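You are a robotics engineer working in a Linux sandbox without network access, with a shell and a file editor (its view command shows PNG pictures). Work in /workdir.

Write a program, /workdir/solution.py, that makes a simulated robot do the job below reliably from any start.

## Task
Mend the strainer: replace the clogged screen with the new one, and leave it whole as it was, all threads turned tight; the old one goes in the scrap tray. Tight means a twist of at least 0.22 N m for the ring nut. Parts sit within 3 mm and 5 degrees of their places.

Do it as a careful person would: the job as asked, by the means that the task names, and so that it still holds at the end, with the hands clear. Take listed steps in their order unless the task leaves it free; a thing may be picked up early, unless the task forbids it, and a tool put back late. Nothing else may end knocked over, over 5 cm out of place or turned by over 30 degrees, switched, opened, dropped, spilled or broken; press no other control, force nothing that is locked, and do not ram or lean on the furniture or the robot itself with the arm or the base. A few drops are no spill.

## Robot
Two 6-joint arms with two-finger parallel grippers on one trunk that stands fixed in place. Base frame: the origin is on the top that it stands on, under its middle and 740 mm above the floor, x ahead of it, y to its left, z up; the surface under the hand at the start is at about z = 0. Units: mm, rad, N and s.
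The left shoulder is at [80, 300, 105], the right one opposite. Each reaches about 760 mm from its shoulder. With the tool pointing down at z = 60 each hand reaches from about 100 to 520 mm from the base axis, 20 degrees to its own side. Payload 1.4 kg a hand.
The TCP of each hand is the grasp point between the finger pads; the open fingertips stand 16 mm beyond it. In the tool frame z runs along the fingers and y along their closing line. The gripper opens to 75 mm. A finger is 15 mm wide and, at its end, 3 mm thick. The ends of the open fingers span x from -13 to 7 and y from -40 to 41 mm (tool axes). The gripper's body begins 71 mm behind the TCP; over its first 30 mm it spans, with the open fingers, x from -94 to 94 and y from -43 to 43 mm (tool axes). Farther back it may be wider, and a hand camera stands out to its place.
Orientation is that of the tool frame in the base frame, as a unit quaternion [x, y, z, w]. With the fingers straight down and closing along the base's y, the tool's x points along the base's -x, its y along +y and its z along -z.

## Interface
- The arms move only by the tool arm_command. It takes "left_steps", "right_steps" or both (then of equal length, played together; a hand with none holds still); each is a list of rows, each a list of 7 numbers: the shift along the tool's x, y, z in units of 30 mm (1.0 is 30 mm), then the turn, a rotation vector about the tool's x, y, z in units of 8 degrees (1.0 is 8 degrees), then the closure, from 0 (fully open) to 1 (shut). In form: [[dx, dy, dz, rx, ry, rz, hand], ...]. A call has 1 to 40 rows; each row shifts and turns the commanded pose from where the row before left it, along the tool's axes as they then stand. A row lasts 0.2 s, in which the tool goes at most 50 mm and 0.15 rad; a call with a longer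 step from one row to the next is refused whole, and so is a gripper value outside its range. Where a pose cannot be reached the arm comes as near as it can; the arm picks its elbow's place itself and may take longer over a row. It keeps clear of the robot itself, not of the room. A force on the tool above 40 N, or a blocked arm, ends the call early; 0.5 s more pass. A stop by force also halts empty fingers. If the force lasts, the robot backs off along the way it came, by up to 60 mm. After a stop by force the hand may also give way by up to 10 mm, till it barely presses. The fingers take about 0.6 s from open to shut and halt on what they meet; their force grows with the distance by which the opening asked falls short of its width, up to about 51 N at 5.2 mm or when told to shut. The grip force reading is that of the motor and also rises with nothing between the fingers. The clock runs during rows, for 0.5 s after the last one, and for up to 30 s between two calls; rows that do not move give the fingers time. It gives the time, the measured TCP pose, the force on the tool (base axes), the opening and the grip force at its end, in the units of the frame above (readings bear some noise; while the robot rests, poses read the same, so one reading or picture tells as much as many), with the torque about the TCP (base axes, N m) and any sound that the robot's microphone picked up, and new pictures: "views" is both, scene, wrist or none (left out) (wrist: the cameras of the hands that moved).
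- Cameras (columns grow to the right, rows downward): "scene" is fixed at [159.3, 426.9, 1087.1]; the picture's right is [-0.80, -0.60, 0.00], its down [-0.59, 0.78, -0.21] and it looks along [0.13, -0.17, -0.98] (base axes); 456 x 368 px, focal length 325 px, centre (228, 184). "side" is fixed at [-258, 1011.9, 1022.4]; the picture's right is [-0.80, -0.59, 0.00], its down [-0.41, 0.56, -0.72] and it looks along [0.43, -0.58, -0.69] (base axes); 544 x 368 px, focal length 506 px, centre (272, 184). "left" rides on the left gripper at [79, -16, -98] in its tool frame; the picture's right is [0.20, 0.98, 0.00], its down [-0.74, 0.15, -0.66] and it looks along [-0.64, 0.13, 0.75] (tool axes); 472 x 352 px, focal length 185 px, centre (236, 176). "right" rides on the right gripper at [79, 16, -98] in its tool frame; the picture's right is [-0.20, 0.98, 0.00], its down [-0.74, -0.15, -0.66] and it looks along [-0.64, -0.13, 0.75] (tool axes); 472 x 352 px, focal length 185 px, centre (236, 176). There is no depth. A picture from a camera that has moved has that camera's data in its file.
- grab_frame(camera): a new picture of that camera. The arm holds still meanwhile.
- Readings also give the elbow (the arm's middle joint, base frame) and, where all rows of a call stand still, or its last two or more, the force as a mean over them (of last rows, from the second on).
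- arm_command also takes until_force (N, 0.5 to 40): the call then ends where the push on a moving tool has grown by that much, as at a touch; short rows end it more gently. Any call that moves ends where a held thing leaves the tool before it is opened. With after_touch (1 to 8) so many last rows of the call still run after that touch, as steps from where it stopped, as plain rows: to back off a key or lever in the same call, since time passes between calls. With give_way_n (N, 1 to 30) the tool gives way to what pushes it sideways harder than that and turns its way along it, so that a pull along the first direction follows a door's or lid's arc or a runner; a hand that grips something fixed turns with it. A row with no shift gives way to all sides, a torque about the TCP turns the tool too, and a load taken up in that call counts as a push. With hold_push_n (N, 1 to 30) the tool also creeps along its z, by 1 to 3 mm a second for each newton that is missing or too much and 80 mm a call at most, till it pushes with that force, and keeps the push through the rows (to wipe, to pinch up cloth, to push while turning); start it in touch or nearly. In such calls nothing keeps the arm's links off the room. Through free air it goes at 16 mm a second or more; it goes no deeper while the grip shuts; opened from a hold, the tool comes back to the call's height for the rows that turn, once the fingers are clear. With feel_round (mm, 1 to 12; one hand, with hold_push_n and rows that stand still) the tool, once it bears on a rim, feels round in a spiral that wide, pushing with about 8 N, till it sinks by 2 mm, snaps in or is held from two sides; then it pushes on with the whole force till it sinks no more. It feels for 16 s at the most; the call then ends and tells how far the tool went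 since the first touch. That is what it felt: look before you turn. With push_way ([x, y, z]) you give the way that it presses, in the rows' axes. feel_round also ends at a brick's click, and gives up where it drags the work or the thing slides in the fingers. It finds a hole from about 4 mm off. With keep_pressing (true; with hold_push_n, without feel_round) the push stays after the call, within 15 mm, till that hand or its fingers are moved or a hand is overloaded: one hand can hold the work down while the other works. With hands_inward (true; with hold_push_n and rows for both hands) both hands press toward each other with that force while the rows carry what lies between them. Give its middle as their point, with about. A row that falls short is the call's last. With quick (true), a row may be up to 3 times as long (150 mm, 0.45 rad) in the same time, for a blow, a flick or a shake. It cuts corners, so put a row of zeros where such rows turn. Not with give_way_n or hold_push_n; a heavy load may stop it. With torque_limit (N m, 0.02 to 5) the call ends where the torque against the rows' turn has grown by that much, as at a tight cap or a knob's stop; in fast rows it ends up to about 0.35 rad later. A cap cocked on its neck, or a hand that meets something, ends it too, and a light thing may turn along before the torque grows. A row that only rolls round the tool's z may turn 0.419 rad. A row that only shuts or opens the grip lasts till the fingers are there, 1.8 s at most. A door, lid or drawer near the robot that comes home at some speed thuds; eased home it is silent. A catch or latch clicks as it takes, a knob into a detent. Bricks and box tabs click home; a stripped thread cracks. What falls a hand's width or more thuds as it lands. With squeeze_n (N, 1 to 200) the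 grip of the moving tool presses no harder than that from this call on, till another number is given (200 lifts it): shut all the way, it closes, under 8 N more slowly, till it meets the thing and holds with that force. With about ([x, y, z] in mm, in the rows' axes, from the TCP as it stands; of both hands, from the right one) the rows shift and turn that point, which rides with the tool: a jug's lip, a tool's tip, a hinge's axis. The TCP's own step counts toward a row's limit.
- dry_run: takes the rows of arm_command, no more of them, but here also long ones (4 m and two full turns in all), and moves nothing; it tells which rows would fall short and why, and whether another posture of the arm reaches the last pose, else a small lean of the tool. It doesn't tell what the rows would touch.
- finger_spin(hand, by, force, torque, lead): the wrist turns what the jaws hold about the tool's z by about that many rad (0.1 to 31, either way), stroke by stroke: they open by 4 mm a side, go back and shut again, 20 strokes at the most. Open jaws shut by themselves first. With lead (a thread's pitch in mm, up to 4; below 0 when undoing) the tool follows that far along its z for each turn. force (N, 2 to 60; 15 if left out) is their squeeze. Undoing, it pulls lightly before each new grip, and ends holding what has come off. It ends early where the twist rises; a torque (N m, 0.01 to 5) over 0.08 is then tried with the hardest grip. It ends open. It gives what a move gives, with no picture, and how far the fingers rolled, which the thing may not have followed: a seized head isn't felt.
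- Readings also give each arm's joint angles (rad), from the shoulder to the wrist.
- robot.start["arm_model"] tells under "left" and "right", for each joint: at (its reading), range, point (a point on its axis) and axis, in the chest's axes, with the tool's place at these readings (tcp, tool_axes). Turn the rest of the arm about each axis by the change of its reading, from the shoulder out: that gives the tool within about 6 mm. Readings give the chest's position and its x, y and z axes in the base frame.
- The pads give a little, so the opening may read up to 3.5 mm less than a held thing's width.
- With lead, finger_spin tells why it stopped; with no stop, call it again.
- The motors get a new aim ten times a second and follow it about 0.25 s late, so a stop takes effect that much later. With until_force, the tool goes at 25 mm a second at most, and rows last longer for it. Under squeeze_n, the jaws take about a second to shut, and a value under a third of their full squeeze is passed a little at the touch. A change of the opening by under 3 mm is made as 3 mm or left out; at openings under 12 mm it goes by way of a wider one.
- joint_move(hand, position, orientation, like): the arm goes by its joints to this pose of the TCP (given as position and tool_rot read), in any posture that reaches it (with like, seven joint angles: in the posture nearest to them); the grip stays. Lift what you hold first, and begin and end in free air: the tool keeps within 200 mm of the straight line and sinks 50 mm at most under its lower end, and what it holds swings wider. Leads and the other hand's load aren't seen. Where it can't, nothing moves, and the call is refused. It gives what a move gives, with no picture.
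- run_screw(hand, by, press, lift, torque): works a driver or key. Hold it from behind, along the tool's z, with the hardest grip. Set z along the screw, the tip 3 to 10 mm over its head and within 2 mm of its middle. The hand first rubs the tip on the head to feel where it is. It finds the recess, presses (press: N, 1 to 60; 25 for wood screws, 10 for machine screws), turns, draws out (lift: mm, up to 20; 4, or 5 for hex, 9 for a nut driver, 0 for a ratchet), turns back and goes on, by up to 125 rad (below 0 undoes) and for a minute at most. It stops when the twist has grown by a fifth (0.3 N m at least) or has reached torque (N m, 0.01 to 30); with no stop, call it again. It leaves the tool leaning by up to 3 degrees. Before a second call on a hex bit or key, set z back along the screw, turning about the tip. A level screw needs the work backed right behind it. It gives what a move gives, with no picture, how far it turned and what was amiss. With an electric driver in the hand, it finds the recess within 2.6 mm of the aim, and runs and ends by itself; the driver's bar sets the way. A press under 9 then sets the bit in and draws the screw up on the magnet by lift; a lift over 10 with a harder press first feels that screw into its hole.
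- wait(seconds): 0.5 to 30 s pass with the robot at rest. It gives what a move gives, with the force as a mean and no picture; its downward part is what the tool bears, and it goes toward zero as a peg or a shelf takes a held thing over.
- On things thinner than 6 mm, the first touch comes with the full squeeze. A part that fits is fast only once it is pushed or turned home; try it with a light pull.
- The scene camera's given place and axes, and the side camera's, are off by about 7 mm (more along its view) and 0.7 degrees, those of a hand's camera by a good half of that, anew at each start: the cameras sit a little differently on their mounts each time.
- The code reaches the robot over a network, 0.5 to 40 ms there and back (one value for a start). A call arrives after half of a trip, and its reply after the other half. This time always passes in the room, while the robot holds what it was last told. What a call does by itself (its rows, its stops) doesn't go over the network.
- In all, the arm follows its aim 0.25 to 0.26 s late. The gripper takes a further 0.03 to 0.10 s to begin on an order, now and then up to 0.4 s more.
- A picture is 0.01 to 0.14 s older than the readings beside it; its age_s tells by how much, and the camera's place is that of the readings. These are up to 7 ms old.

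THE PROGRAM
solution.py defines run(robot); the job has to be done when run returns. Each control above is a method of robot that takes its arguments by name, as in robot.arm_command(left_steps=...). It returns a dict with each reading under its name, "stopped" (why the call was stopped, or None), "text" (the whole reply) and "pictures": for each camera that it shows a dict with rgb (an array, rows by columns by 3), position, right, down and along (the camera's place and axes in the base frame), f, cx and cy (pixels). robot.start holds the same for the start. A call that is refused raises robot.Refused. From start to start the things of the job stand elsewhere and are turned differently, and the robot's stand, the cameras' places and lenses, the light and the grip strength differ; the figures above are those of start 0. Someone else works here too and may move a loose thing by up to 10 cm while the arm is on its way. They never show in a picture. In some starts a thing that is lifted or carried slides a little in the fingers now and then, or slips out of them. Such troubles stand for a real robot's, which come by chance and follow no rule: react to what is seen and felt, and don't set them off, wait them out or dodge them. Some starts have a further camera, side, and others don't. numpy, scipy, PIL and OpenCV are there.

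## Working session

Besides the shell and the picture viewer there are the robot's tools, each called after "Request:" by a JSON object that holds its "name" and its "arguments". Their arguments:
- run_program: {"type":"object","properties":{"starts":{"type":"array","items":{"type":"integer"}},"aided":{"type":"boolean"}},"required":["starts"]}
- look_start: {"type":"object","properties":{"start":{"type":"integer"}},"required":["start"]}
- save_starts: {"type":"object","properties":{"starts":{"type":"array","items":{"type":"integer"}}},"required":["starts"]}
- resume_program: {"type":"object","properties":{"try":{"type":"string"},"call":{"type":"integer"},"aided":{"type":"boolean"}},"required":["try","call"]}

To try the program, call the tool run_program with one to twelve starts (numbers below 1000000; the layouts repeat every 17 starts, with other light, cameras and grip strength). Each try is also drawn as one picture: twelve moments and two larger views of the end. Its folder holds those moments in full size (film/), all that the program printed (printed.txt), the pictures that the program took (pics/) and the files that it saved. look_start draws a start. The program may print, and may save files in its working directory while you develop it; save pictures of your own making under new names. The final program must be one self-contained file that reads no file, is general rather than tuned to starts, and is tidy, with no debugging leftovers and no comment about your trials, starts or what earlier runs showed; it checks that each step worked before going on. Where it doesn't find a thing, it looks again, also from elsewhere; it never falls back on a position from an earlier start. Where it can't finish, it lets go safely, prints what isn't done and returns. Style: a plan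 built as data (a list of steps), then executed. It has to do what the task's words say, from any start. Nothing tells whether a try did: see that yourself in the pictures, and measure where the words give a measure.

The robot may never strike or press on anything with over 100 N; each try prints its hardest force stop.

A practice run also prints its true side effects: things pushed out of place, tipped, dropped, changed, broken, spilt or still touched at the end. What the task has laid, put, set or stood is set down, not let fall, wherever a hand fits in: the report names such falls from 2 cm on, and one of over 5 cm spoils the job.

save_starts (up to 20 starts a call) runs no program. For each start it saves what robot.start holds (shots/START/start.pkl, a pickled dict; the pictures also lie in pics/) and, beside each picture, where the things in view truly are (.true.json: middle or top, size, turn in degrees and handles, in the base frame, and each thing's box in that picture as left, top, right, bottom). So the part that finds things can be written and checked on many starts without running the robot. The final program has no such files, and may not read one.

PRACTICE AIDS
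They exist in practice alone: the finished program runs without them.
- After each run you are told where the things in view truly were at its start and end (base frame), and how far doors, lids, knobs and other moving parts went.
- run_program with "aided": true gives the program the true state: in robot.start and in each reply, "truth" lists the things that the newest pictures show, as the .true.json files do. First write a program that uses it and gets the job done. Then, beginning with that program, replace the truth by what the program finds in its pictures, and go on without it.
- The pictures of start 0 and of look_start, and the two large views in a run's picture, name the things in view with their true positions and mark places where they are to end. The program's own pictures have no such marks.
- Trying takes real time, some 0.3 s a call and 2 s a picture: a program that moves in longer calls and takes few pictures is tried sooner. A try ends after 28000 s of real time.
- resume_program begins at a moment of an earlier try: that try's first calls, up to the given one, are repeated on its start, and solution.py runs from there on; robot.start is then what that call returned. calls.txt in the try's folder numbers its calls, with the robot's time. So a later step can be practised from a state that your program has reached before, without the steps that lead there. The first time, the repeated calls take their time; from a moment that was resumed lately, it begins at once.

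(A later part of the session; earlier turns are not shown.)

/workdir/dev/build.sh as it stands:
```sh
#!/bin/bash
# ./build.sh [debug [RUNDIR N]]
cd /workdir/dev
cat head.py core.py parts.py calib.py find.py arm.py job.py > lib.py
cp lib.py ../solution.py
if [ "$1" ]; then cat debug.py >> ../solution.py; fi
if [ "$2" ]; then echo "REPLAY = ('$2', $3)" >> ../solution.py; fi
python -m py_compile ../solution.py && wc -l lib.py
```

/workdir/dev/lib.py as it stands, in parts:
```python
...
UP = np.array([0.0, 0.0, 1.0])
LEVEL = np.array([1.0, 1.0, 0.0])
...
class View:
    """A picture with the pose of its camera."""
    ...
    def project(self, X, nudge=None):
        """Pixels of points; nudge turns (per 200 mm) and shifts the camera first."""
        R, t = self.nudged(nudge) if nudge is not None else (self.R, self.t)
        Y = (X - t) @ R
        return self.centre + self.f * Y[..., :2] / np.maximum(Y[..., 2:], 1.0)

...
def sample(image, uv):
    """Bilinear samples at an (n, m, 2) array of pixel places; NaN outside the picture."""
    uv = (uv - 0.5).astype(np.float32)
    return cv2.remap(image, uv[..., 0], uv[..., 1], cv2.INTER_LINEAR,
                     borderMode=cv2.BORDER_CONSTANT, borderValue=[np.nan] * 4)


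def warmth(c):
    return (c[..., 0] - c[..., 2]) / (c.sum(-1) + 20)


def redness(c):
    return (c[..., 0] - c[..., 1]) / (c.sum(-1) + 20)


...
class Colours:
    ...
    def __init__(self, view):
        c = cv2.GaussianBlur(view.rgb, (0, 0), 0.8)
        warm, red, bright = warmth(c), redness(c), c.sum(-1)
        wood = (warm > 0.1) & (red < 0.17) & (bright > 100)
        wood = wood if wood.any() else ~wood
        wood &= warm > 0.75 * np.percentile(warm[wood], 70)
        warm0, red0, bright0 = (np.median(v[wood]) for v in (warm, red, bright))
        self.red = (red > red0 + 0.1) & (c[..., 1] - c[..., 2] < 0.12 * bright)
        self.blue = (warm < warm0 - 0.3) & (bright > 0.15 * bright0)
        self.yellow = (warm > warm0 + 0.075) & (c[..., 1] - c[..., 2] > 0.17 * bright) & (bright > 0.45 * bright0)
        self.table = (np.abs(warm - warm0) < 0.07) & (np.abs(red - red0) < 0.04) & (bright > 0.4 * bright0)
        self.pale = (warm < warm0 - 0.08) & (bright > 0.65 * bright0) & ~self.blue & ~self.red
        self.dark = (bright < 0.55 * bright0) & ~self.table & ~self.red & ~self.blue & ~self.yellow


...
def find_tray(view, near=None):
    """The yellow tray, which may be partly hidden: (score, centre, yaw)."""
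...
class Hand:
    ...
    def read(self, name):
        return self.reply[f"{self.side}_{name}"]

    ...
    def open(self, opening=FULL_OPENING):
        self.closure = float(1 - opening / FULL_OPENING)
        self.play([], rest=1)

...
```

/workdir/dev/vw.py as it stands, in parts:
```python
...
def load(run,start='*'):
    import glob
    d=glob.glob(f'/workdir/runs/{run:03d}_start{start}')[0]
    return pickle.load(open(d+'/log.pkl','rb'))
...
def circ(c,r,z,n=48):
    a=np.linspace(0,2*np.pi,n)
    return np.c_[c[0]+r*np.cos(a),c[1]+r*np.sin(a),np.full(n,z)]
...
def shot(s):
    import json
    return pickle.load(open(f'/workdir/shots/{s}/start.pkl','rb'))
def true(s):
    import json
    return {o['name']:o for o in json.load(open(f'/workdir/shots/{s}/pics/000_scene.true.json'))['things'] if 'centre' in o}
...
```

View /workdir/view/a.png

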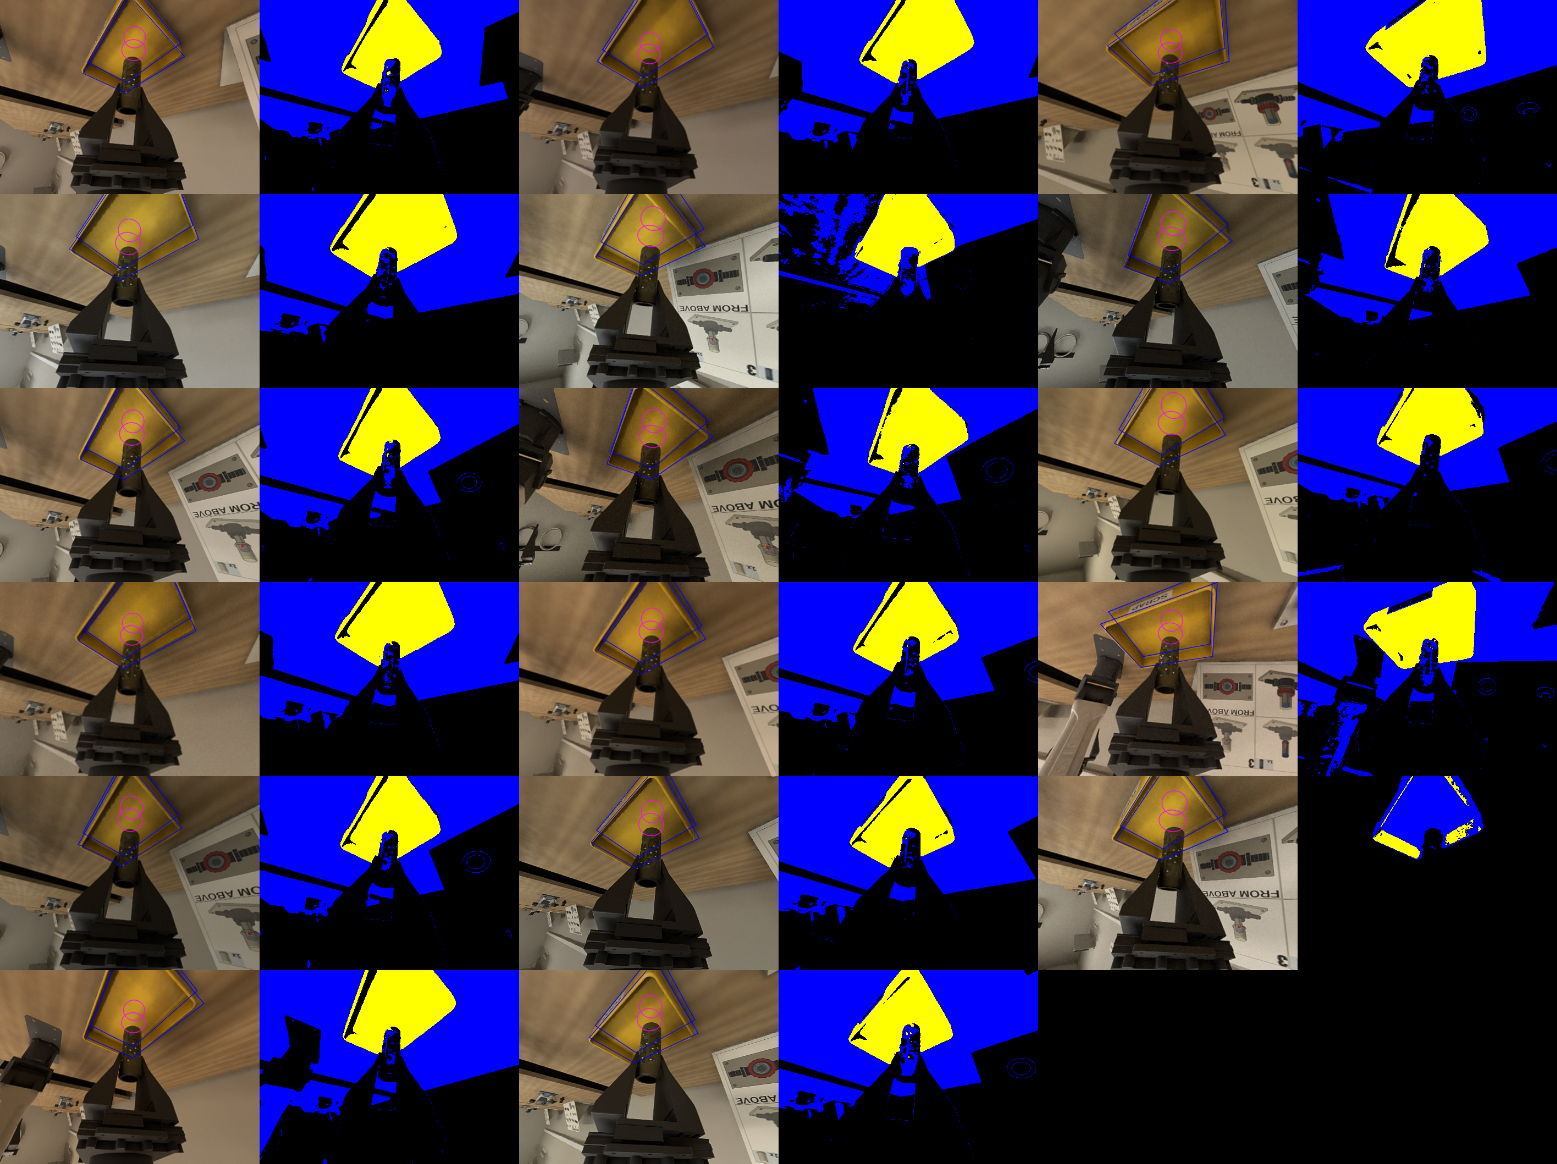

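```bash
cd /workdir/dev && cat > t_disc3.py <<'E'
import pickle,vw,cv2,numpy as np
from lib import *
np.set_printoptions(precision=3,suppress=True)
R=pickle.load(open('/tmp/trayviews.pkl','rb'))
def st(v,X):
    c=sample(cv2.GaussianBlur(v.rgb,(0,0),.8),v.project(X)[None])[0]; c=c[np.isfinite(c[:,0])]
    return np.array([np.median(warmth(c)),np.median(redness(c)),np.median((c[:,1]-c[:,2])/c.sum(1)),np.median(c.sum(1))/1000])
g=np.stack([*np.meshgrid(np.linspace(-1,1,9),np.linspace(-1,1,9)),np.zeros((9,9))],-1).reshape(-1,3)
for d,pic,Rm,t,foot,tray,yaw in R:
    v=View(pic,Rm,t)
    print(d[8:],st(v,tray+g*30+UP*4),st(v,vw.circ(tray,135,0)))
A=[];B=[]
for s in range(57):
    v=View(vw.shot(s)['pictures']['scene']); T=vw.true(s)
    k=[k for k in T if 'tray' in k]
    if not k: continue
    tray=np.array(T[k[0]]['centre'])*LEVEL
    A.append(st(v,tray+g*30+UP*4));B.append(st(v,vw.circ(tray,135,0)))
A,B=np.array(A),np.array(B)
print(np.percentile(A,[0,10,50,90,100],axis=0));print(np.percentile(B,[0,10,50,90,100],axis=0))
E
python t_disc3.py
```

```text
016_start1001 [0.385 0.123 0.277 0.335] [0.208 0.099 0.119 0.241]
016_start200011 [0.389 0.128 0.281 0.274] [0.2   0.094 0.115 0.219]
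016_start70007 [0.407 0.131 0.294 0.285] [0.223 0.096 0.137 0.216]
016_start80008 [0.328 0.079 0.261 0.37 ] [0.145 0.058 0.093 0.263]
016_start90009 [0.343 0.081 0.273 0.384] [0.137 0.049 0.093 0.31 ]
017_start19 [0.323 0.081 0.26  0.265] [0.148 0.055 0.103 0.199]
017_start20 [0.353 0.101 0.263 0.349] [0.178 0.077 0.112 0.235]
017_start21 [0.376 0.118 0.273 0.283] [0.19  0.083 0.116 0.224]
017_start22 [0.386 0.112 0.286 0.352] [0.205 0.083 0.133 0.221]
017_start23 [0.387 0.122 0.282 0.322] [0.211 0.094 0.127 0.218]
017_start24 [0.391 0.128 0.278 0.337] [0.218 0.102 0.128 0.214]
017_start25 [0.393 0.129 0.283 0.339] [0.202 0.097 0.113 0.252]
017_start26 [0.362 0.107 0.272 0.253] [0.188 0.077 0.122 0.157]
017_start27 [0.353 0.097 0.272 0.307] [0.18  0.074 0.113 0.219]
017_start28 [0.364 0.1   0.278 0.373] [0.168 0.071 0.104 0.272]
017_start300012 [0.391 0.131 0.272 0.354] [0.231 0.111 0.132 0.207]
017_start5005 [0.36  0.105 0.268 0.313] [0.182 0.077 0.114 0.253]
[[0.254 0.053 0.196 0.279]
 [0.293 0.079 0.215 0.311]
 [0.342 0.103 0.253 0.37 ]
 [0.376 0.123 0.278 0.451]
 [0.417 0.149 0.288 0.474]]
[[0.123 0.042 0.081 0.239]
 [0.143 0.057 0.086 0.282]
 [0.17  0.075 0.103 0.325]
 [0.194 0.091 0.114 0.397]
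 [0.223 0.109 0.123 0.428]]
```

```bash
cd /workdir/dev && python - <<'E'
s=open('find.py').read()
s=s.replace("""        wood = (warm > 0.1) & (red < 0.17) & (bright > 100)
""","""        sallow = c[..., 1] - c[..., 2] > 0.17 * bright
        wood = (warm > 0.1) & (red < 0.17) & (bright > 100) & ~sallow
""")
s=s.replace("(warm > warm0 + 0.075) & (c[..., 1] - c[..., 2] > 0.17 * bright) & (bright","(warm > warm0 + 0.075) & sallow & (bright")
open('find.py','w').write(s)
E
./build.sh; cat > t_disc4.py <<'E'
import pickle,vw,cv2,numpy as np
from lib import *
np.set_printoptions(precision=1,suppress=True)
R=pickle.load(open('/tmp/trayviews.pkl','rb'))
for d,pic,Rm,t,foot,tray,yaw in R:
    v=View(pic,Rm,t); out=[]
    for off in ([0,0,0],[70,70,0],[-70,70,0]):
        s,c,y=find_tray(v,tray+off); out.append('%.2f %s %d'%(s,(c-tray)[:2],(np.degrees(y-yaw)+90)%180-90))
    print(d[8:],*out,sep=' | ')
E
python t_disc4.py; cat t_tray.py
```

```text
1238 lib.py
016_start1001 | 0.94 [-4.  0.] 0 | 0.94 [-6.  2.] 0 | 0.94 [-6.  2.] 0
016_start200011 | 0.89 [4. 0.] 0 | 0.90 [2. 2.] 0 | 0.90 [2. 2.] 0
016_start70007 | 0.96 [  4. -12.] 0 | 0.97 [  6. -10.] 0 | 0.95 [  6. -10.] 0
016_start80008 | 0.88 [ 0. -4.] 0 | 0.89 [ 2. -6.] 0 | 0.89 [ 2. -6.] 0
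016_start90009 | 0.97 [  0. -16.] 0 | 0.96 [ -2. -14.] 0 | 0.94 [ -2. -14.] 0
017_start19 | 0.92 [ 0. -4.] 0 | 0.91 [-2. -2.] 0 | 0.91 [-2. -6.] 0
017_start20 | 0.93 [-4. -4.] 0 | 0.93 [-6. -2.] 0 | 0.93 [-6. -2.] 0
017_start21 | 0.89 [ 0. -4.] 0 | 0.90 [-2. -2.] 0 | 0.90 [-2. -2.] 0
017_start22 | 0.90 [ 4. -4.] 0 | 0.90 [ 0.2 -4.4] 5 | 0.89 [ 0.7 -4.1] 5
017_start23 | 0.91 [-4. -4.] 0 | 0.91 [-6. -2.] 0 | 0.91 [-6. -2.] 0
017_start24 | 0.97 [ -8. -12.] 0 | 0.96 [ -6. -10.] 0 | 0.96 [ -6. -10.] 0
017_start25 | 0.99 [ 5.7 -5.7] 0 | 0.99 [ 2.1 -3.5] 0 | 0.99 [ 3.5 -3.5] 0
017_start26 | 0.95 [ 4. -4.] 0 | 0.95 [ 6. -6.] 0 | 0.95 [ 6. -6.] 0
017_start27 | 0.98 [ 0. -8.] 0 | 0.97 [  2. -10.] 0 | 0.96 [ 2. -6.] 0
017_start28 | 0.95 [-4. -8.] 0 | 0.95 [-6. -6.] 0 | 0.94 [-6. -6.] 0
017_start300012 | 0.91 [ -4. -12.] 0 | 0.90 [ -2. -14.] 0 | 0.91 [ -6. -14.] 0
017_start5005 | 0.99 [  4. -12.] 0 | 0.99 [  2. -10.] 0 | 0.97 [  2. -10.] 0
import vw,numpy as np
from lib import *
r=[]
for s in range(57):
    v=View(vw.shot(s)['pictures']['scene']); t=vw.true(s)['scrap tray']
    sc,c,y=find_tray(v); r.append((s,round(sc,2),int(np.linalg.norm(c[:2]-t['centre'][:2]))))
print(sorted(r,key=lambda a:a[1])[:6],sorted(r,key=lambda a:-a[2])[:6])
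```

```bash
cd /workdir/dev && python t_tray.py && ./build.sh debug
```

```text
[(17, 0.73, 14), (34, 0.79, 16), (30, 0.84, 7), (16, 0.87, 11), (7, 0.88, 14), (55, 0.88, 6)] [(14, 0.89, 22), (15, 0.96, 22), (21, 0.94, 22), (45, 0.96, 20), (10, 0.95, 19), (18, 0.91, 18)]
1238 lib.py
```

Request:
{"name": "run_program", "arguments": {"starts": [29,30,31,32,33,34,35,36,37,38,39,40]}}

```text
start 29: the program ran to its end; ended at 390 s after 236 calls; force stops 0; side effects: none; picture: runs/019_start29/film.png
truly, at the start (base frame, mm): screen middle [235.0, 153.0, 39.0], turned -179.0 degrees; strainer bowl middle [350.0, 50.0, 93.0], turned -90.0 degrees; ring nut middle [350.0, 50.0, 62.0], turned -90.0 degrees; clogged screen middle [350.0, 50.0, 83.0], turned -90.0 degrees; scrap tray top [350.0, -220.0, 4.0], turned -90.0 degrees; scrap tray middle [350.0, -220.0, 20.0], turned -90.0 degrees; leaflet middle [567.0, 59.0, 133.0], turned -90.0 degrees
truly, at the end (base frame, mm): screen middle [350.0, 50.0, 83.0], turned -179.0 degrees; strainer bowl middle [350.0, 49.0, 93.0], turned -112.0 degrees; ring nut middle [350.0, 50.0, 62.0], turned -69.0 degrees; clogged screen middle [338.0, -192.0, 43.0], turned -109.0 degrees; scrap tray top [350.0, -220.0, 4.0], turned -90.0 degrees
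The strainer is mended.

start 30: the program ran to its end; ended at 391 s after 236 calls; force stops 0; side effects: none; picture: runs/019_start30/film.png
truly, at the start (base frame, mm): screen middle [216.0, 383.0, 39.0], turned -86.0 degrees; strainer bowl middle [200.0, 200.0, 93.0], turned -90.0 degrees; ring nut middle [200.0, 200.0, 62.0], turned -90.0 degrees; clogged screen middle [200.0, 200.0, 83.0], turned -90.0 degrees; scrap tray top [200.0, -70.0, 4.0], turned -90.0 degrees; leaflet middle [450.0, 302.0, 133.0], turned -95.0 degrees; scrap tray middle [200.0, -70.0, 20.0], turned -90.0 degrees
truly, at the end (base frame, mm): screen middle [199.0, 200.0, 83.0], turned -151.0 degrees; strainer bowl middle [200.0, 200.0, 93.0], turned -90.0 degrees; ring nut middle [200.0, 200.0, 62.0], turned -79.0 degrees; clogged screen middle [201.0, -60.0, 43.0], turned -120.0 degrees; scrap tray top [200.0, -70.0, 4.0], turned -90.0 degrees
The strainer is mended.

start 31: the program ran to its end; ended at 381 s after 232 calls; force stops 0; side effects: none; picture: runs/019_start31/film.png
truly, at the start (base frame, mm): screen middle [281.0, 480.0, 39.0], turned -62.0 degrees; strainer bowl middle [300.0, 350.0, 93.0], turned -90.0 degrees; ring nut middle [300.0, 350.0, 62.0], turned -90.0 degrees; clogged screen middle [300.0, 350.0, 83.0], turned -90.0 degrees; scrap tray top [300.0, 80.0, 4.0], turned -90.0 degrees; leaflet middle [565.0, 243.0, 133.0], turned -99.0 degrees; scrap tray middle [300.0, 80.0, 20.0], turned -90.0 degrees
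truly, at the end (base frame, mm): screen middle [299.0, 350.0, 83.0], turned -112.0 degrees; strainer bowl middle [300.0, 350.0, 93.0], turned -92.0 degrees; ring nut middle [300.0, 350.0, 62.0], turned -71.0 degrees; clogged screen middle [295.0, 85.0, 43.0], turned -143.0 degrees; scrap tray top [300.0, 80.0, 4.0], turned -90.0 degrees
The strainer is mended.

start 32: the program ran to its end; ended at 396 s after 234 calls; force stops 0; side effects: none; picture: runs/019_start32/film.png
truly, at the start (base frame, mm): screen middle [151.0, 190.0, 39.0], turned 90.0 degrees; strainer bowl middle [300.0, 100.0, 93.0], turned -90.0 degrees; ring nut middle [300.0, 100.0, 62.0], turned -90.0 degrees; clogged screen middle [300.0, 100.0, 83.0], turned -90.0 degrees; scrap tray top [300.0, -170.0, 4.0], turned -90.0 degrees; scrap tray middle [300.0, -170.0, 20.0], turned -90.0 degrees; leaflet middle [542.0, 148.0, 133.0], turned -106.0 degrees
truly, at the end (base frame, mm): screen middle [299.0, 100.0, 83.0], turned 79.0 degrees; strainer bowl middle [300.0, 99.0, 93.0], turned -89.0 degrees; ring nut middle [300.0, 100.0, 62.0], turned -71.0 degrees; clogged screen middle [289.0, -134.0, 43.0], turned -112.0 degrees; scrap tray top [300.0, -170.0, 4.0], turned -90.0 degrees
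The strainer is mended.

start 33: the program ran to its end; ended at 412 s after 257 calls; force stops 0; side effects: none; picture: runs/019_start33/film.png
truly, at the start (base frame, mm): screen middle [343.0, 569.0, 39.0], turned -174.0 degrees; strainer bowl middle [300.0, 350.0, 93.0], turned -90.0 degrees; ring nut middle [300.0, 350.0, 62.0], turned -90.0 degrees; clogged screen middle [300.0, 350.0, 83.0], turned -90.0 degrees; scrap tray top [300.0, 80.0, 4.0], turned -90.0 degrees; leaflet middle [507.0, 456.0, 133.0], turned -81.0 degrees; scrap tray middle [300.0, 80.0, 20.0], turned -90.0 degrees
truly, at the end (base frame, mm): screen middle [300.0, 350.0, 83.0], turned 153.0 degrees; strainer bowl middle [300.0, 350.0, 93.0], turned -96.0 degrees; ring nut middle [300.0, 350.0, 62.0], turned -95.0 degrees; clogged screen middle [300.0, 80.0, 43.0], turned -144.0 degrees; scrap tray top [300.0, 80.0, 4.0], turned -90.0 degrees
The strainer is mended.

start 34: the program ran to its end; ended at 388 s after 235 calls; force stops 0; side effects: none; picture: runs/019_start34/film.png
truly, at the start (base frame, mm): screen middle [351.0, 609.0, 39.0], turned 78.0 degrees; strainer bowl middle [300.0, 350.0, 93.0], turned -90.0 degrees; ring nut middle [300.0, 350.0, 62.0], turned -90.0 degrees; clogged screen middle [300.0, 350.0, 83.0], turned -90.0 degrees; scrap tray top [300.0, 80.0, 4.0], turned -90.0 degrees; leaflet middle [524.0, 349.0, 133.0], turned -89.0 degrees; scrap tray middle [300.0, 80.0, 20.0], turned -90.0 degrees
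truly, at the end (base frame, mm): screen middle [299.0, 350.0, 83.0], turned 44.0 degrees; strainer bowl middle [300.0, 350.0, 93.0], turned -91.0 degrees; ring nut middle [300.0, 350.0, 62.0], turned -59.0 degrees; clogged screen middle [298.0, 82.0, 43.0], turned -142.0 degrees; scrap tray top [300.0, 80.0, 4.0], turned -90.0 degrees
The strainer is mended.

start 35: the program ran to its end; ended at 384 s after 238 calls; force stops 0; side effects: none; picture: runs/019_start35/film.png
truly, at the start (base frame, mm): screen middle [258.0, 465.0, 39.0], turned -41.0 degrees; strainer bowl middle [300.0, 350.0, 93.0], turned -90.0 degrees; ring nut middle [300.0, 350.0, 62.0], turned -90.0 degrees; clogged screen middle [300.0, 350.0, 83.0], turned -90.0 degrees; scrap tray top [300.0, 80.0, 4.0], turned -90.0 degrees; leaflet middle [572.0, 245.0, 133.0], turned -81.0 degrees; scrap tray middle [300.0, 80.0, 20.0], turned -90.0 degrees
truly, at the end (base frame, mm): screen middle [301.0, 350.0, 83.0], turned -116.0 degrees; strainer bowl middle [300.0, 351.0, 93.0], turned -63.0 degrees; ring nut middle [300.0, 350.0, 62.0], turned -74.0 degrees; clogged screen middle [309.0, 85.0, 43.0], turned -146.0 degrees; scrap tray top [300.0, 80.0, 4.0], turned -90.0 degrees
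The strainer is mended.

start 36: the program ran to its end; ended at 384 s after 232 calls; force stops 0; side effects: none; picture: runs/019_start36/film.png
truly, at the start (base frame, mm): screen middle [285.0, 219.0, 39.0], turned -17.0 degrees; strainer bowl middle [250.0, 50.0, 93.0], turned -90.0 degrees; ring nut middle [250.0, 50.0, 62.0], turned -90.0 degrees; clogged screen middle [250.0, 50.0, 83.0], turned -90.0 degrees; scrap tray top [250.0, -220.0, 4.0], turned -90.0 degrees; scrap tray middle [250.0, -220.0, 20.0], turned -90.0 degrees; leaflet middle [554.0, 55.0, 133.0], turned -94.0 degrees
truly, at the end (base frame, mm): screen middle [250.0, 50.0, 83.0], turned -53.0 degrees; strainer bowl middle [250.0, 50.0, 93.0], turned -94.0 degrees; ring nut middle [250.0, 50.0, 62.0], turned -80.0 degrees; clogged screen middle [233.0, -186.0, 43.0], turned -114.0 degrees; scrap tray top [250.0, -220.0, 4.0], turned -90.0 degrees; scrap tray middle [250.0, -220.0, 20.0], turned -90.0 degrees
The strainer is mended.

start 37: the program ran to its end; ended at 388 s after 238 calls; force stops 0; side effects: none; picture: runs/019_start37/film.png
truly, at the start (base frame, mm): screen middle [365.0, 133.0, 39.0], turned 100.0 degrees; strainer bowl middle [300.0, 100.0, 93.0], turned -90.0 degrees; ring nut middle [300.0, 100.0, 62.0], turned -90.0 degrees; clogged screen middle [300.0, 100.0, 83.0], turned -90.0 degrees; scrap tray top [300.0, -170.0, 4.0], turned -90.0 degrees; scrap tray middle [300.0, -170.0, 20.0], turned -90.0 degrees; leaflet middle [551.0, 41.0, 133.0], turned -88.0 degrees
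truly, at the end (base frame, mm): screen middle [299.0, 100.0, 83.0], turned 66.0 degrees; strainer bowl middle [301.0, 100.0, 93.0], turned -88.0 degrees; ring nut middle [300.0, 100.0, 62.0], turned -84.0 degrees; clogged screen middle [299.0, -130.0, 43.0], turned -110.0 degrees; scrap tray top [300.0, -170.0, 4.0], turned -90.0 degrees
The strainer is mended.

start 38: the program ran to its end; ended at 406 s after 242 calls; force stops 0; side effects: none; picture: runs/019_start38/film.png
truly, at the start (base frame, mm): screen middle [246.0, 191.0, 39.0], turned -163.0 degrees; strainer bowl middle [250.0, 50.0, 93.0], turned -90.0 degrees; ring nut middle [250.0, 50.0, 62.0], turned -90.0 degrees; clogged screen middle [250.0, 50.0, 83.0], turned -90.0 degrees; scrap tray top [250.0, -220.0, 4.0], turned -90.0 degrees; scrap tray middle [250.0, -220.0, 20.0], turned -90.0 degrees; leaflet middle [479.0, -21.0, 133.0], turned -99.0 degrees
truly, at the end (base frame, mm): screen middle [250.0, 50.0, 83.0], turned -163.0 degrees; strainer bowl middle [250.0, 50.0, 93.0], turned -94.0 degrees; ring nut middle [250.0, 50.0, 62.0], turned -77.0 degrees; clogged screen middle [238.0, -187.0, 43.0], turned -106.0 degrees; scrap tray top [250.0, -220.0, 4.0], turned -90.0 degrees; scrap tray middle [250.0, -220.0, 20.0], turned -90.0 degrees
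The strainer is mended.

start 39: the program ran to its end; ended at 388 s after 236 calls; force stops 0; side effects: none; picture: runs/019_start39/film.png
truly, at the start (base frame, mm): screen middle [228.0, 156.0, 39.0], turned 127.0 degrees; strainer bowl middle [350.0, 50.0, 93.0], turned -90.0 degrees; ring nut middle [350.0, 50.0, 62.0], turned -90.0 degrees; clogged screen middle [350.0, 50.0, 83.0], turned -90.0 degrees; scrap tray top [350.0, -220.0, 4.0], turned -90.0 degrees; scrap tray middle [350.0, -220.0, 20.0], turned -90.0 degrees; leaflet middle [578.0, 77.0, 133.0], turned -82.0 degrees
truly, at the end (base frame, mm): screen middle [350.0, 49.0, 83.0], turned 125.0 degrees; strainer bowl middle [351.0, 50.0, 93.0], turned -88.0 degrees; ring nut middle [350.0, 50.0, 62.0], turned -88.0 degrees; clogged screen middle [338.0, -185.0, 43.0], turned -108.0 degrees; scrap tray top [350.0, -220.0, 4.0], turned -90.0 degrees
The strainer is mended.

start 40: the program ran to its end; ended at 385 s after 231 calls; force stops 0; side effects: none; picture: runs/019_start40/film.png
truly, at the start (base frame, mm): screen middle [302.0, 438.0, 39.0], turned 49.0 degrees; strainer bowl middle [250.0, 300.0, 93.0], turned -90.0 degrees; ring nut middle [250.0, 300.0, 62.0], turned -90.0 degrees; clogged screen middle [250.0, 300.0, 83.0], turned -90.0 degrees; scrap tray top [250.0, 30.0, 4.0], turned -90.0 degrees; leaflet middle [482.0, 403.0, 133.0], turned -101.0 degrees; scrap tray middle [250.0, 30.0, 20.0], turned -90.0 degrees
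truly, at the end (base frame, mm): screen middle [249.0, 300.0, 83.0], turned 19.0 degrees; strainer bowl middle [250.0, 300.0, 93.0], turned -90.0 degrees; ring nut middle [250.0, 300.0, 62.0], turned -82.0 degrees; clogged screen middle [255.0, 32.0, 43.0], turned -144.0 degrees; scrap tray top [250.0, 30.0, 4.0], turned -90.0 degrees
The strainer is mended.
```

```bash
cd /workdir/dev && python ana.py 19; ls ../runs | tail -3
```

```text
019_start29 Fmax 13 (0.65,0) low 1 6 69 44 78 62 top 72.27 80.10 72.40 Tz 0.65 nosight 0  short
019_start30 Fmax 16 (0.05,0) low 4 8 68 43 78 59 top 72.57 80.14 72.43 Tz 0.64 nosight 0  
019_start31 Fmax 13 (0.25,0)(0.35,0.40)(0.25,0) low 0 8 69 44 80 59 top 72.26 80.05 72.40 Tz 0.57 nosight 0  
019_start32 Fmax 12 (0.05,0.40) low 0 7 67 43 80 59 top 72.04 79.76 72.08 Tz 0.53 nosight 0  
019_start33 Fmax 13  low 1 8 69 44 77 60 top 72.44 80.28 72.39 Tz 0.57 nosight 0  
019_start34 Fmax 13  low 2 6 68 44 77 60 top 72.16 79.65 72.23 Tz 0.56 nosight 0  
019_start35 Fmax 12 (0.25,0)(0.35,0.80) low 3 7 67 44 76 60 top 72.36 79.82 72.18 Tz 0.57 nosight 0   SLIDE bowl [-2.1 -0.  -4.1  0.2]
019_start36 Fmax 12 (0.45,0) low 1 12 69 44 77 59 top 71.98 79.53 72.02 Tz 0.59 nosight 0  
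019_start37 Fmax 10 (0.55,0)(0.05,0.40) low 0 5 70 45 78 60 top 72.20 80.14 72.47 Tz 0.56 nosight 0  
019_start38 Fmax 12 (0.45,0)(0.35,-0.40) low 2 5 68 44 76 60 top 72.41 79.99 72.36 Tz 0.58 nosight 0  
019_start39 Fmax 11 (0.55,0) low 2 7 64 45 78 60 top 72.04 79.79 72.16 Tz 0.65 nosight 0  
019_start40 Fmax 14  low 4 6 67 44 76 60 top 72.10 80.03 72.09 Tz 0.72 nosight 0   SLIDE bowl [-2.5 -0.4 -0.7  2.3]
019_start38
019_start39
019_start40
```

```bash
cd /workdir/runs && grep -n -B12 -A10 "out of reach" 019_start29/log.txt | cut -c1-330; grep -n "close_on\|measure_hold None" 019_start35/log.txt | grep "<" | cut -c1-200
```

```text
478- 223 t360 n19 P [351.3  41.8  66.8] lag [-1.5  3.1 -1.3] F [-1.3, 3.7, -0.4] Tz 0.1 gap 56.4 
479- 224 t361 n1 P [349.9  39.4  66.7] lag [-3.   0.6 -1.4] F [1.3, -0.8, 1.0] Tz 0.04 gap 75.1 
480- 225 t366 n20 P [350.2  38.5  66.3] lag [-2.7 -0.3 -3.8] F [2.4, -1.0, 0.9] Tz -0.04 gap 75.1 
481- 226 t367 n1 P [349.8  39.2  66.1] lag [-3.1  0.4 -4. ] F [0.8, -0.9, 0.2] Tz 0.05 gap 57.2 
482- 227 t374 n19 P [350.9  42.5  65.6] lag [-2.   3.5 -1.8] F [-1.1, 0.3, 0.2] Tz -0.11 gap 57.2 stopped in row 17 (left hand): the torque grew by the amount asked; the commanded pose is now the measured one
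483- > snug 0.08
484-  228 t375 n3 P [350.8  42.3  65.5] lag [-0.1 -0.2  0. ] F [-3.6, 2.4, 0.0] Tz 0.23 gap 57.0 
485-  229 t376 n3 P [350.9  42.1  65.6] lag [ 0.  -0.4  0.1] F [1.4, -1.3, 0.5] Tz 0.39 gap 57.0 
486-  230 t377 n3 P [350.9  42.1  65.6] lag [ 0.  -0.4  0.1] F [2.4, -1.2, 2.1] Tz 0.57 gap 57.0 
487-  231 t378 n2 P [350.9  42.1  65.6] lag [ 0.  -0.4  0.1] F [3.0, -2.6, 1.0] Tz 0.65 gap 57.0 
488- < snug True 
489- > leave_nut
490:  232 t380 n1 P [351.1  42.6  65.7] lag [0.2 0.1 0.1] F [-1.3, 0.5, -0.8] Tz 0.02 gap 75.1  left hand out of reach, approached as far as the arm can: row 1 (row 1: the arm can't take that pose from this posture; short by 0.0 mm and 0.07 rad)
491-  233 t382 n9 P [352.5  38.  109.7] lag [-0.4 -0.8 -2.3] F [-4.1, 1.5, -2.2] Tz -0.04 gap 75.1 
492-  234 t383 n4 P [352.6  38.7 157.8] lag [-0.3  0.  -2.2] F [1.3, -2.7, 0.9] Tz 0.01 gap 75.1 
493- > nut_top
494-  > seated_height bowl
495-   > sight
496-    235 look left 
497-      cam [ 0.1  0.4 -0.4 -0.1 -0.1 -0.2] {plate:(59,1.00)}
498-   < sight view 
499-     part [350.6  40.5  52.4] [ 0.   0.1 57.3] (57,0.95)
500-     part [350.6  40.5  52.4] [ 0.   0.1 57.3] (57,0.95)
128:  < close_on None {bowl:hand[12.8  0.  48.4][-14.3  -0.  -55.5]}
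140:  < measure_hold None {bowl:hand[10.7 -0.  44.3][-14.1  -0.2 -55.5]}
175:  < close_on None {clogged screen:hand[20.   0.  54.7][-19.4  -0.  -53.9]}
239:  < close_on None {new screen:hand[19.8 -0.  54.9][-19.7   0.  -53.8]}
252:   < measure_hold None {new screen:hand[20.2 -0.6 54.8][-20.1   0.3 -53.7]}
270:   < measure_hold None {new screen:hand[20.2 -0.3 54.9][-20.1   0.1 -53.6]}
334:  < close_on None {bowl:hand[17.1 -0.  48.4][-19.6  -0.  -53.9]}
347:   < measure_hold None {bowl:hand[16.4  0.3 48.3][-18.6  -0.2 -54.2]}
376:   < measure_hold None {bowl:hand[16.9  0.2 47.7][-19.2  -0.2 -54. ]}
```

View /workdir/runs/019_start29/film.png

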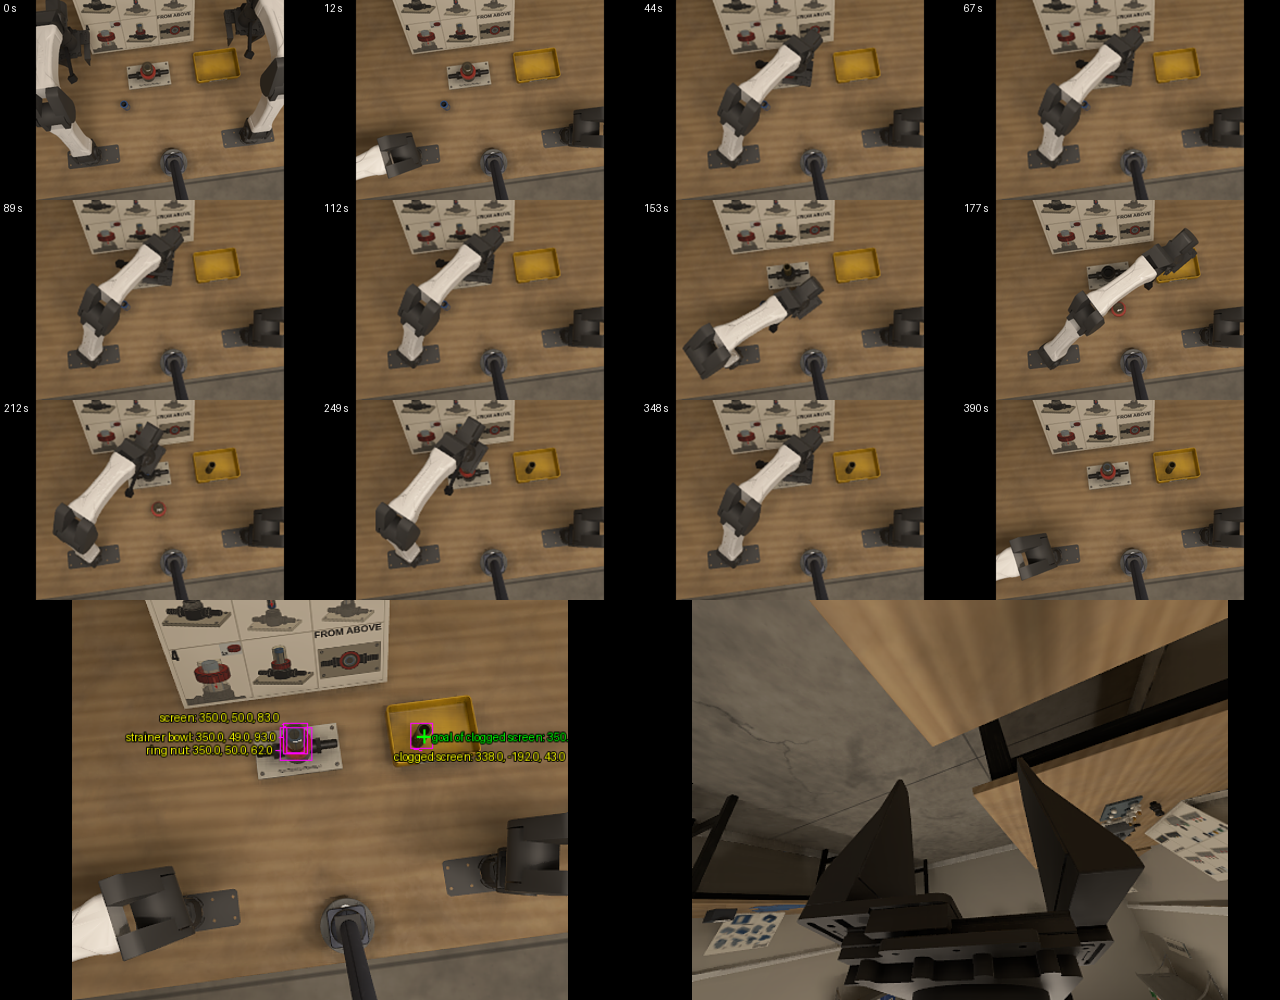

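```bash
cd /workdir/dev && cat > t_mv.py <<'E'
import re,glob,sys,numpy as np
nums=lambda s: np.array([float(x) for x in re.findall(r'-?\d+\.?\d*',s)])
for d in sorted(sum([glob.glob('../runs/%s_start*'%r) for r in sys.argv[1:]],[])):
    t=open(d+'/log.txt').read(); o=[]
    for part in ('new screen','bowl'):
        P=[nums(m)[:2] for m in re.findall(r'[{,]%s:table(\[.*?\])'%part,t)]
        o.append('%s %d' % (part,max(np.linalg.norm(p-P[0]) for p in P)))
    print(d[8:],*o,end=' | ')
E
python t_mv.py 017 019; ls ../runs/019_start29; sed -n 1,8p ../runs/019_start29/calls.txt | cut -c1-200
```

```text
017_start19 new screen 4 bowl 2 | 017_start20 new screen 5 bowl 2 | 017_start21 new screen 5 bowl 5 | 017_start22 new screen 3 bowl 5 | 017_start23 new screen 9 bowl 1 | 017_start24 new screen 1 bowl 2 | 017_start25 new screen 7 bowl 1 | 017_start26 new screen 4 bowl 3 | 017_start27 new screen 2 bowl 2 | 017_start28 new screen 3 bowl 1 | 017_start300012 new screen 1 bowl 0 | 017_start5005 new screen 14 bowl 2 | 019_start29 new screen 2 bowl 1 | 019_start30 new screen 5 bowl 3 | 019_start31 new screen 5 bowl 2 | 019_start32 new screen 1 bowl 1 | 019_start33 new screen 4 bowl 1 | 019_start34 new screen 8 bowl 2 | 019_start35 new screen 6 bowl 5 | 019_start36 new screen 12 bowl 2 | 019_start37 new screen 4 bowl 0 | 019_start38 new screen 7 bowl 1 | 019_start39 new screen 3 bowl 3 | 019_start40 new screen 1 bowl 2 | calls.txt
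film
film.png
log.pkl
log.txt
pics
printed.txt
solution.py
1 0.0 s grab_frame
2 1.6 s arm_command
3 6.1 s arm_command
4 7.7 s arm_command
5 12.2 s arm_command
6 12.2 s grab_frame
7 18.7 s arm_command
8 18.7 s grab_frame
```

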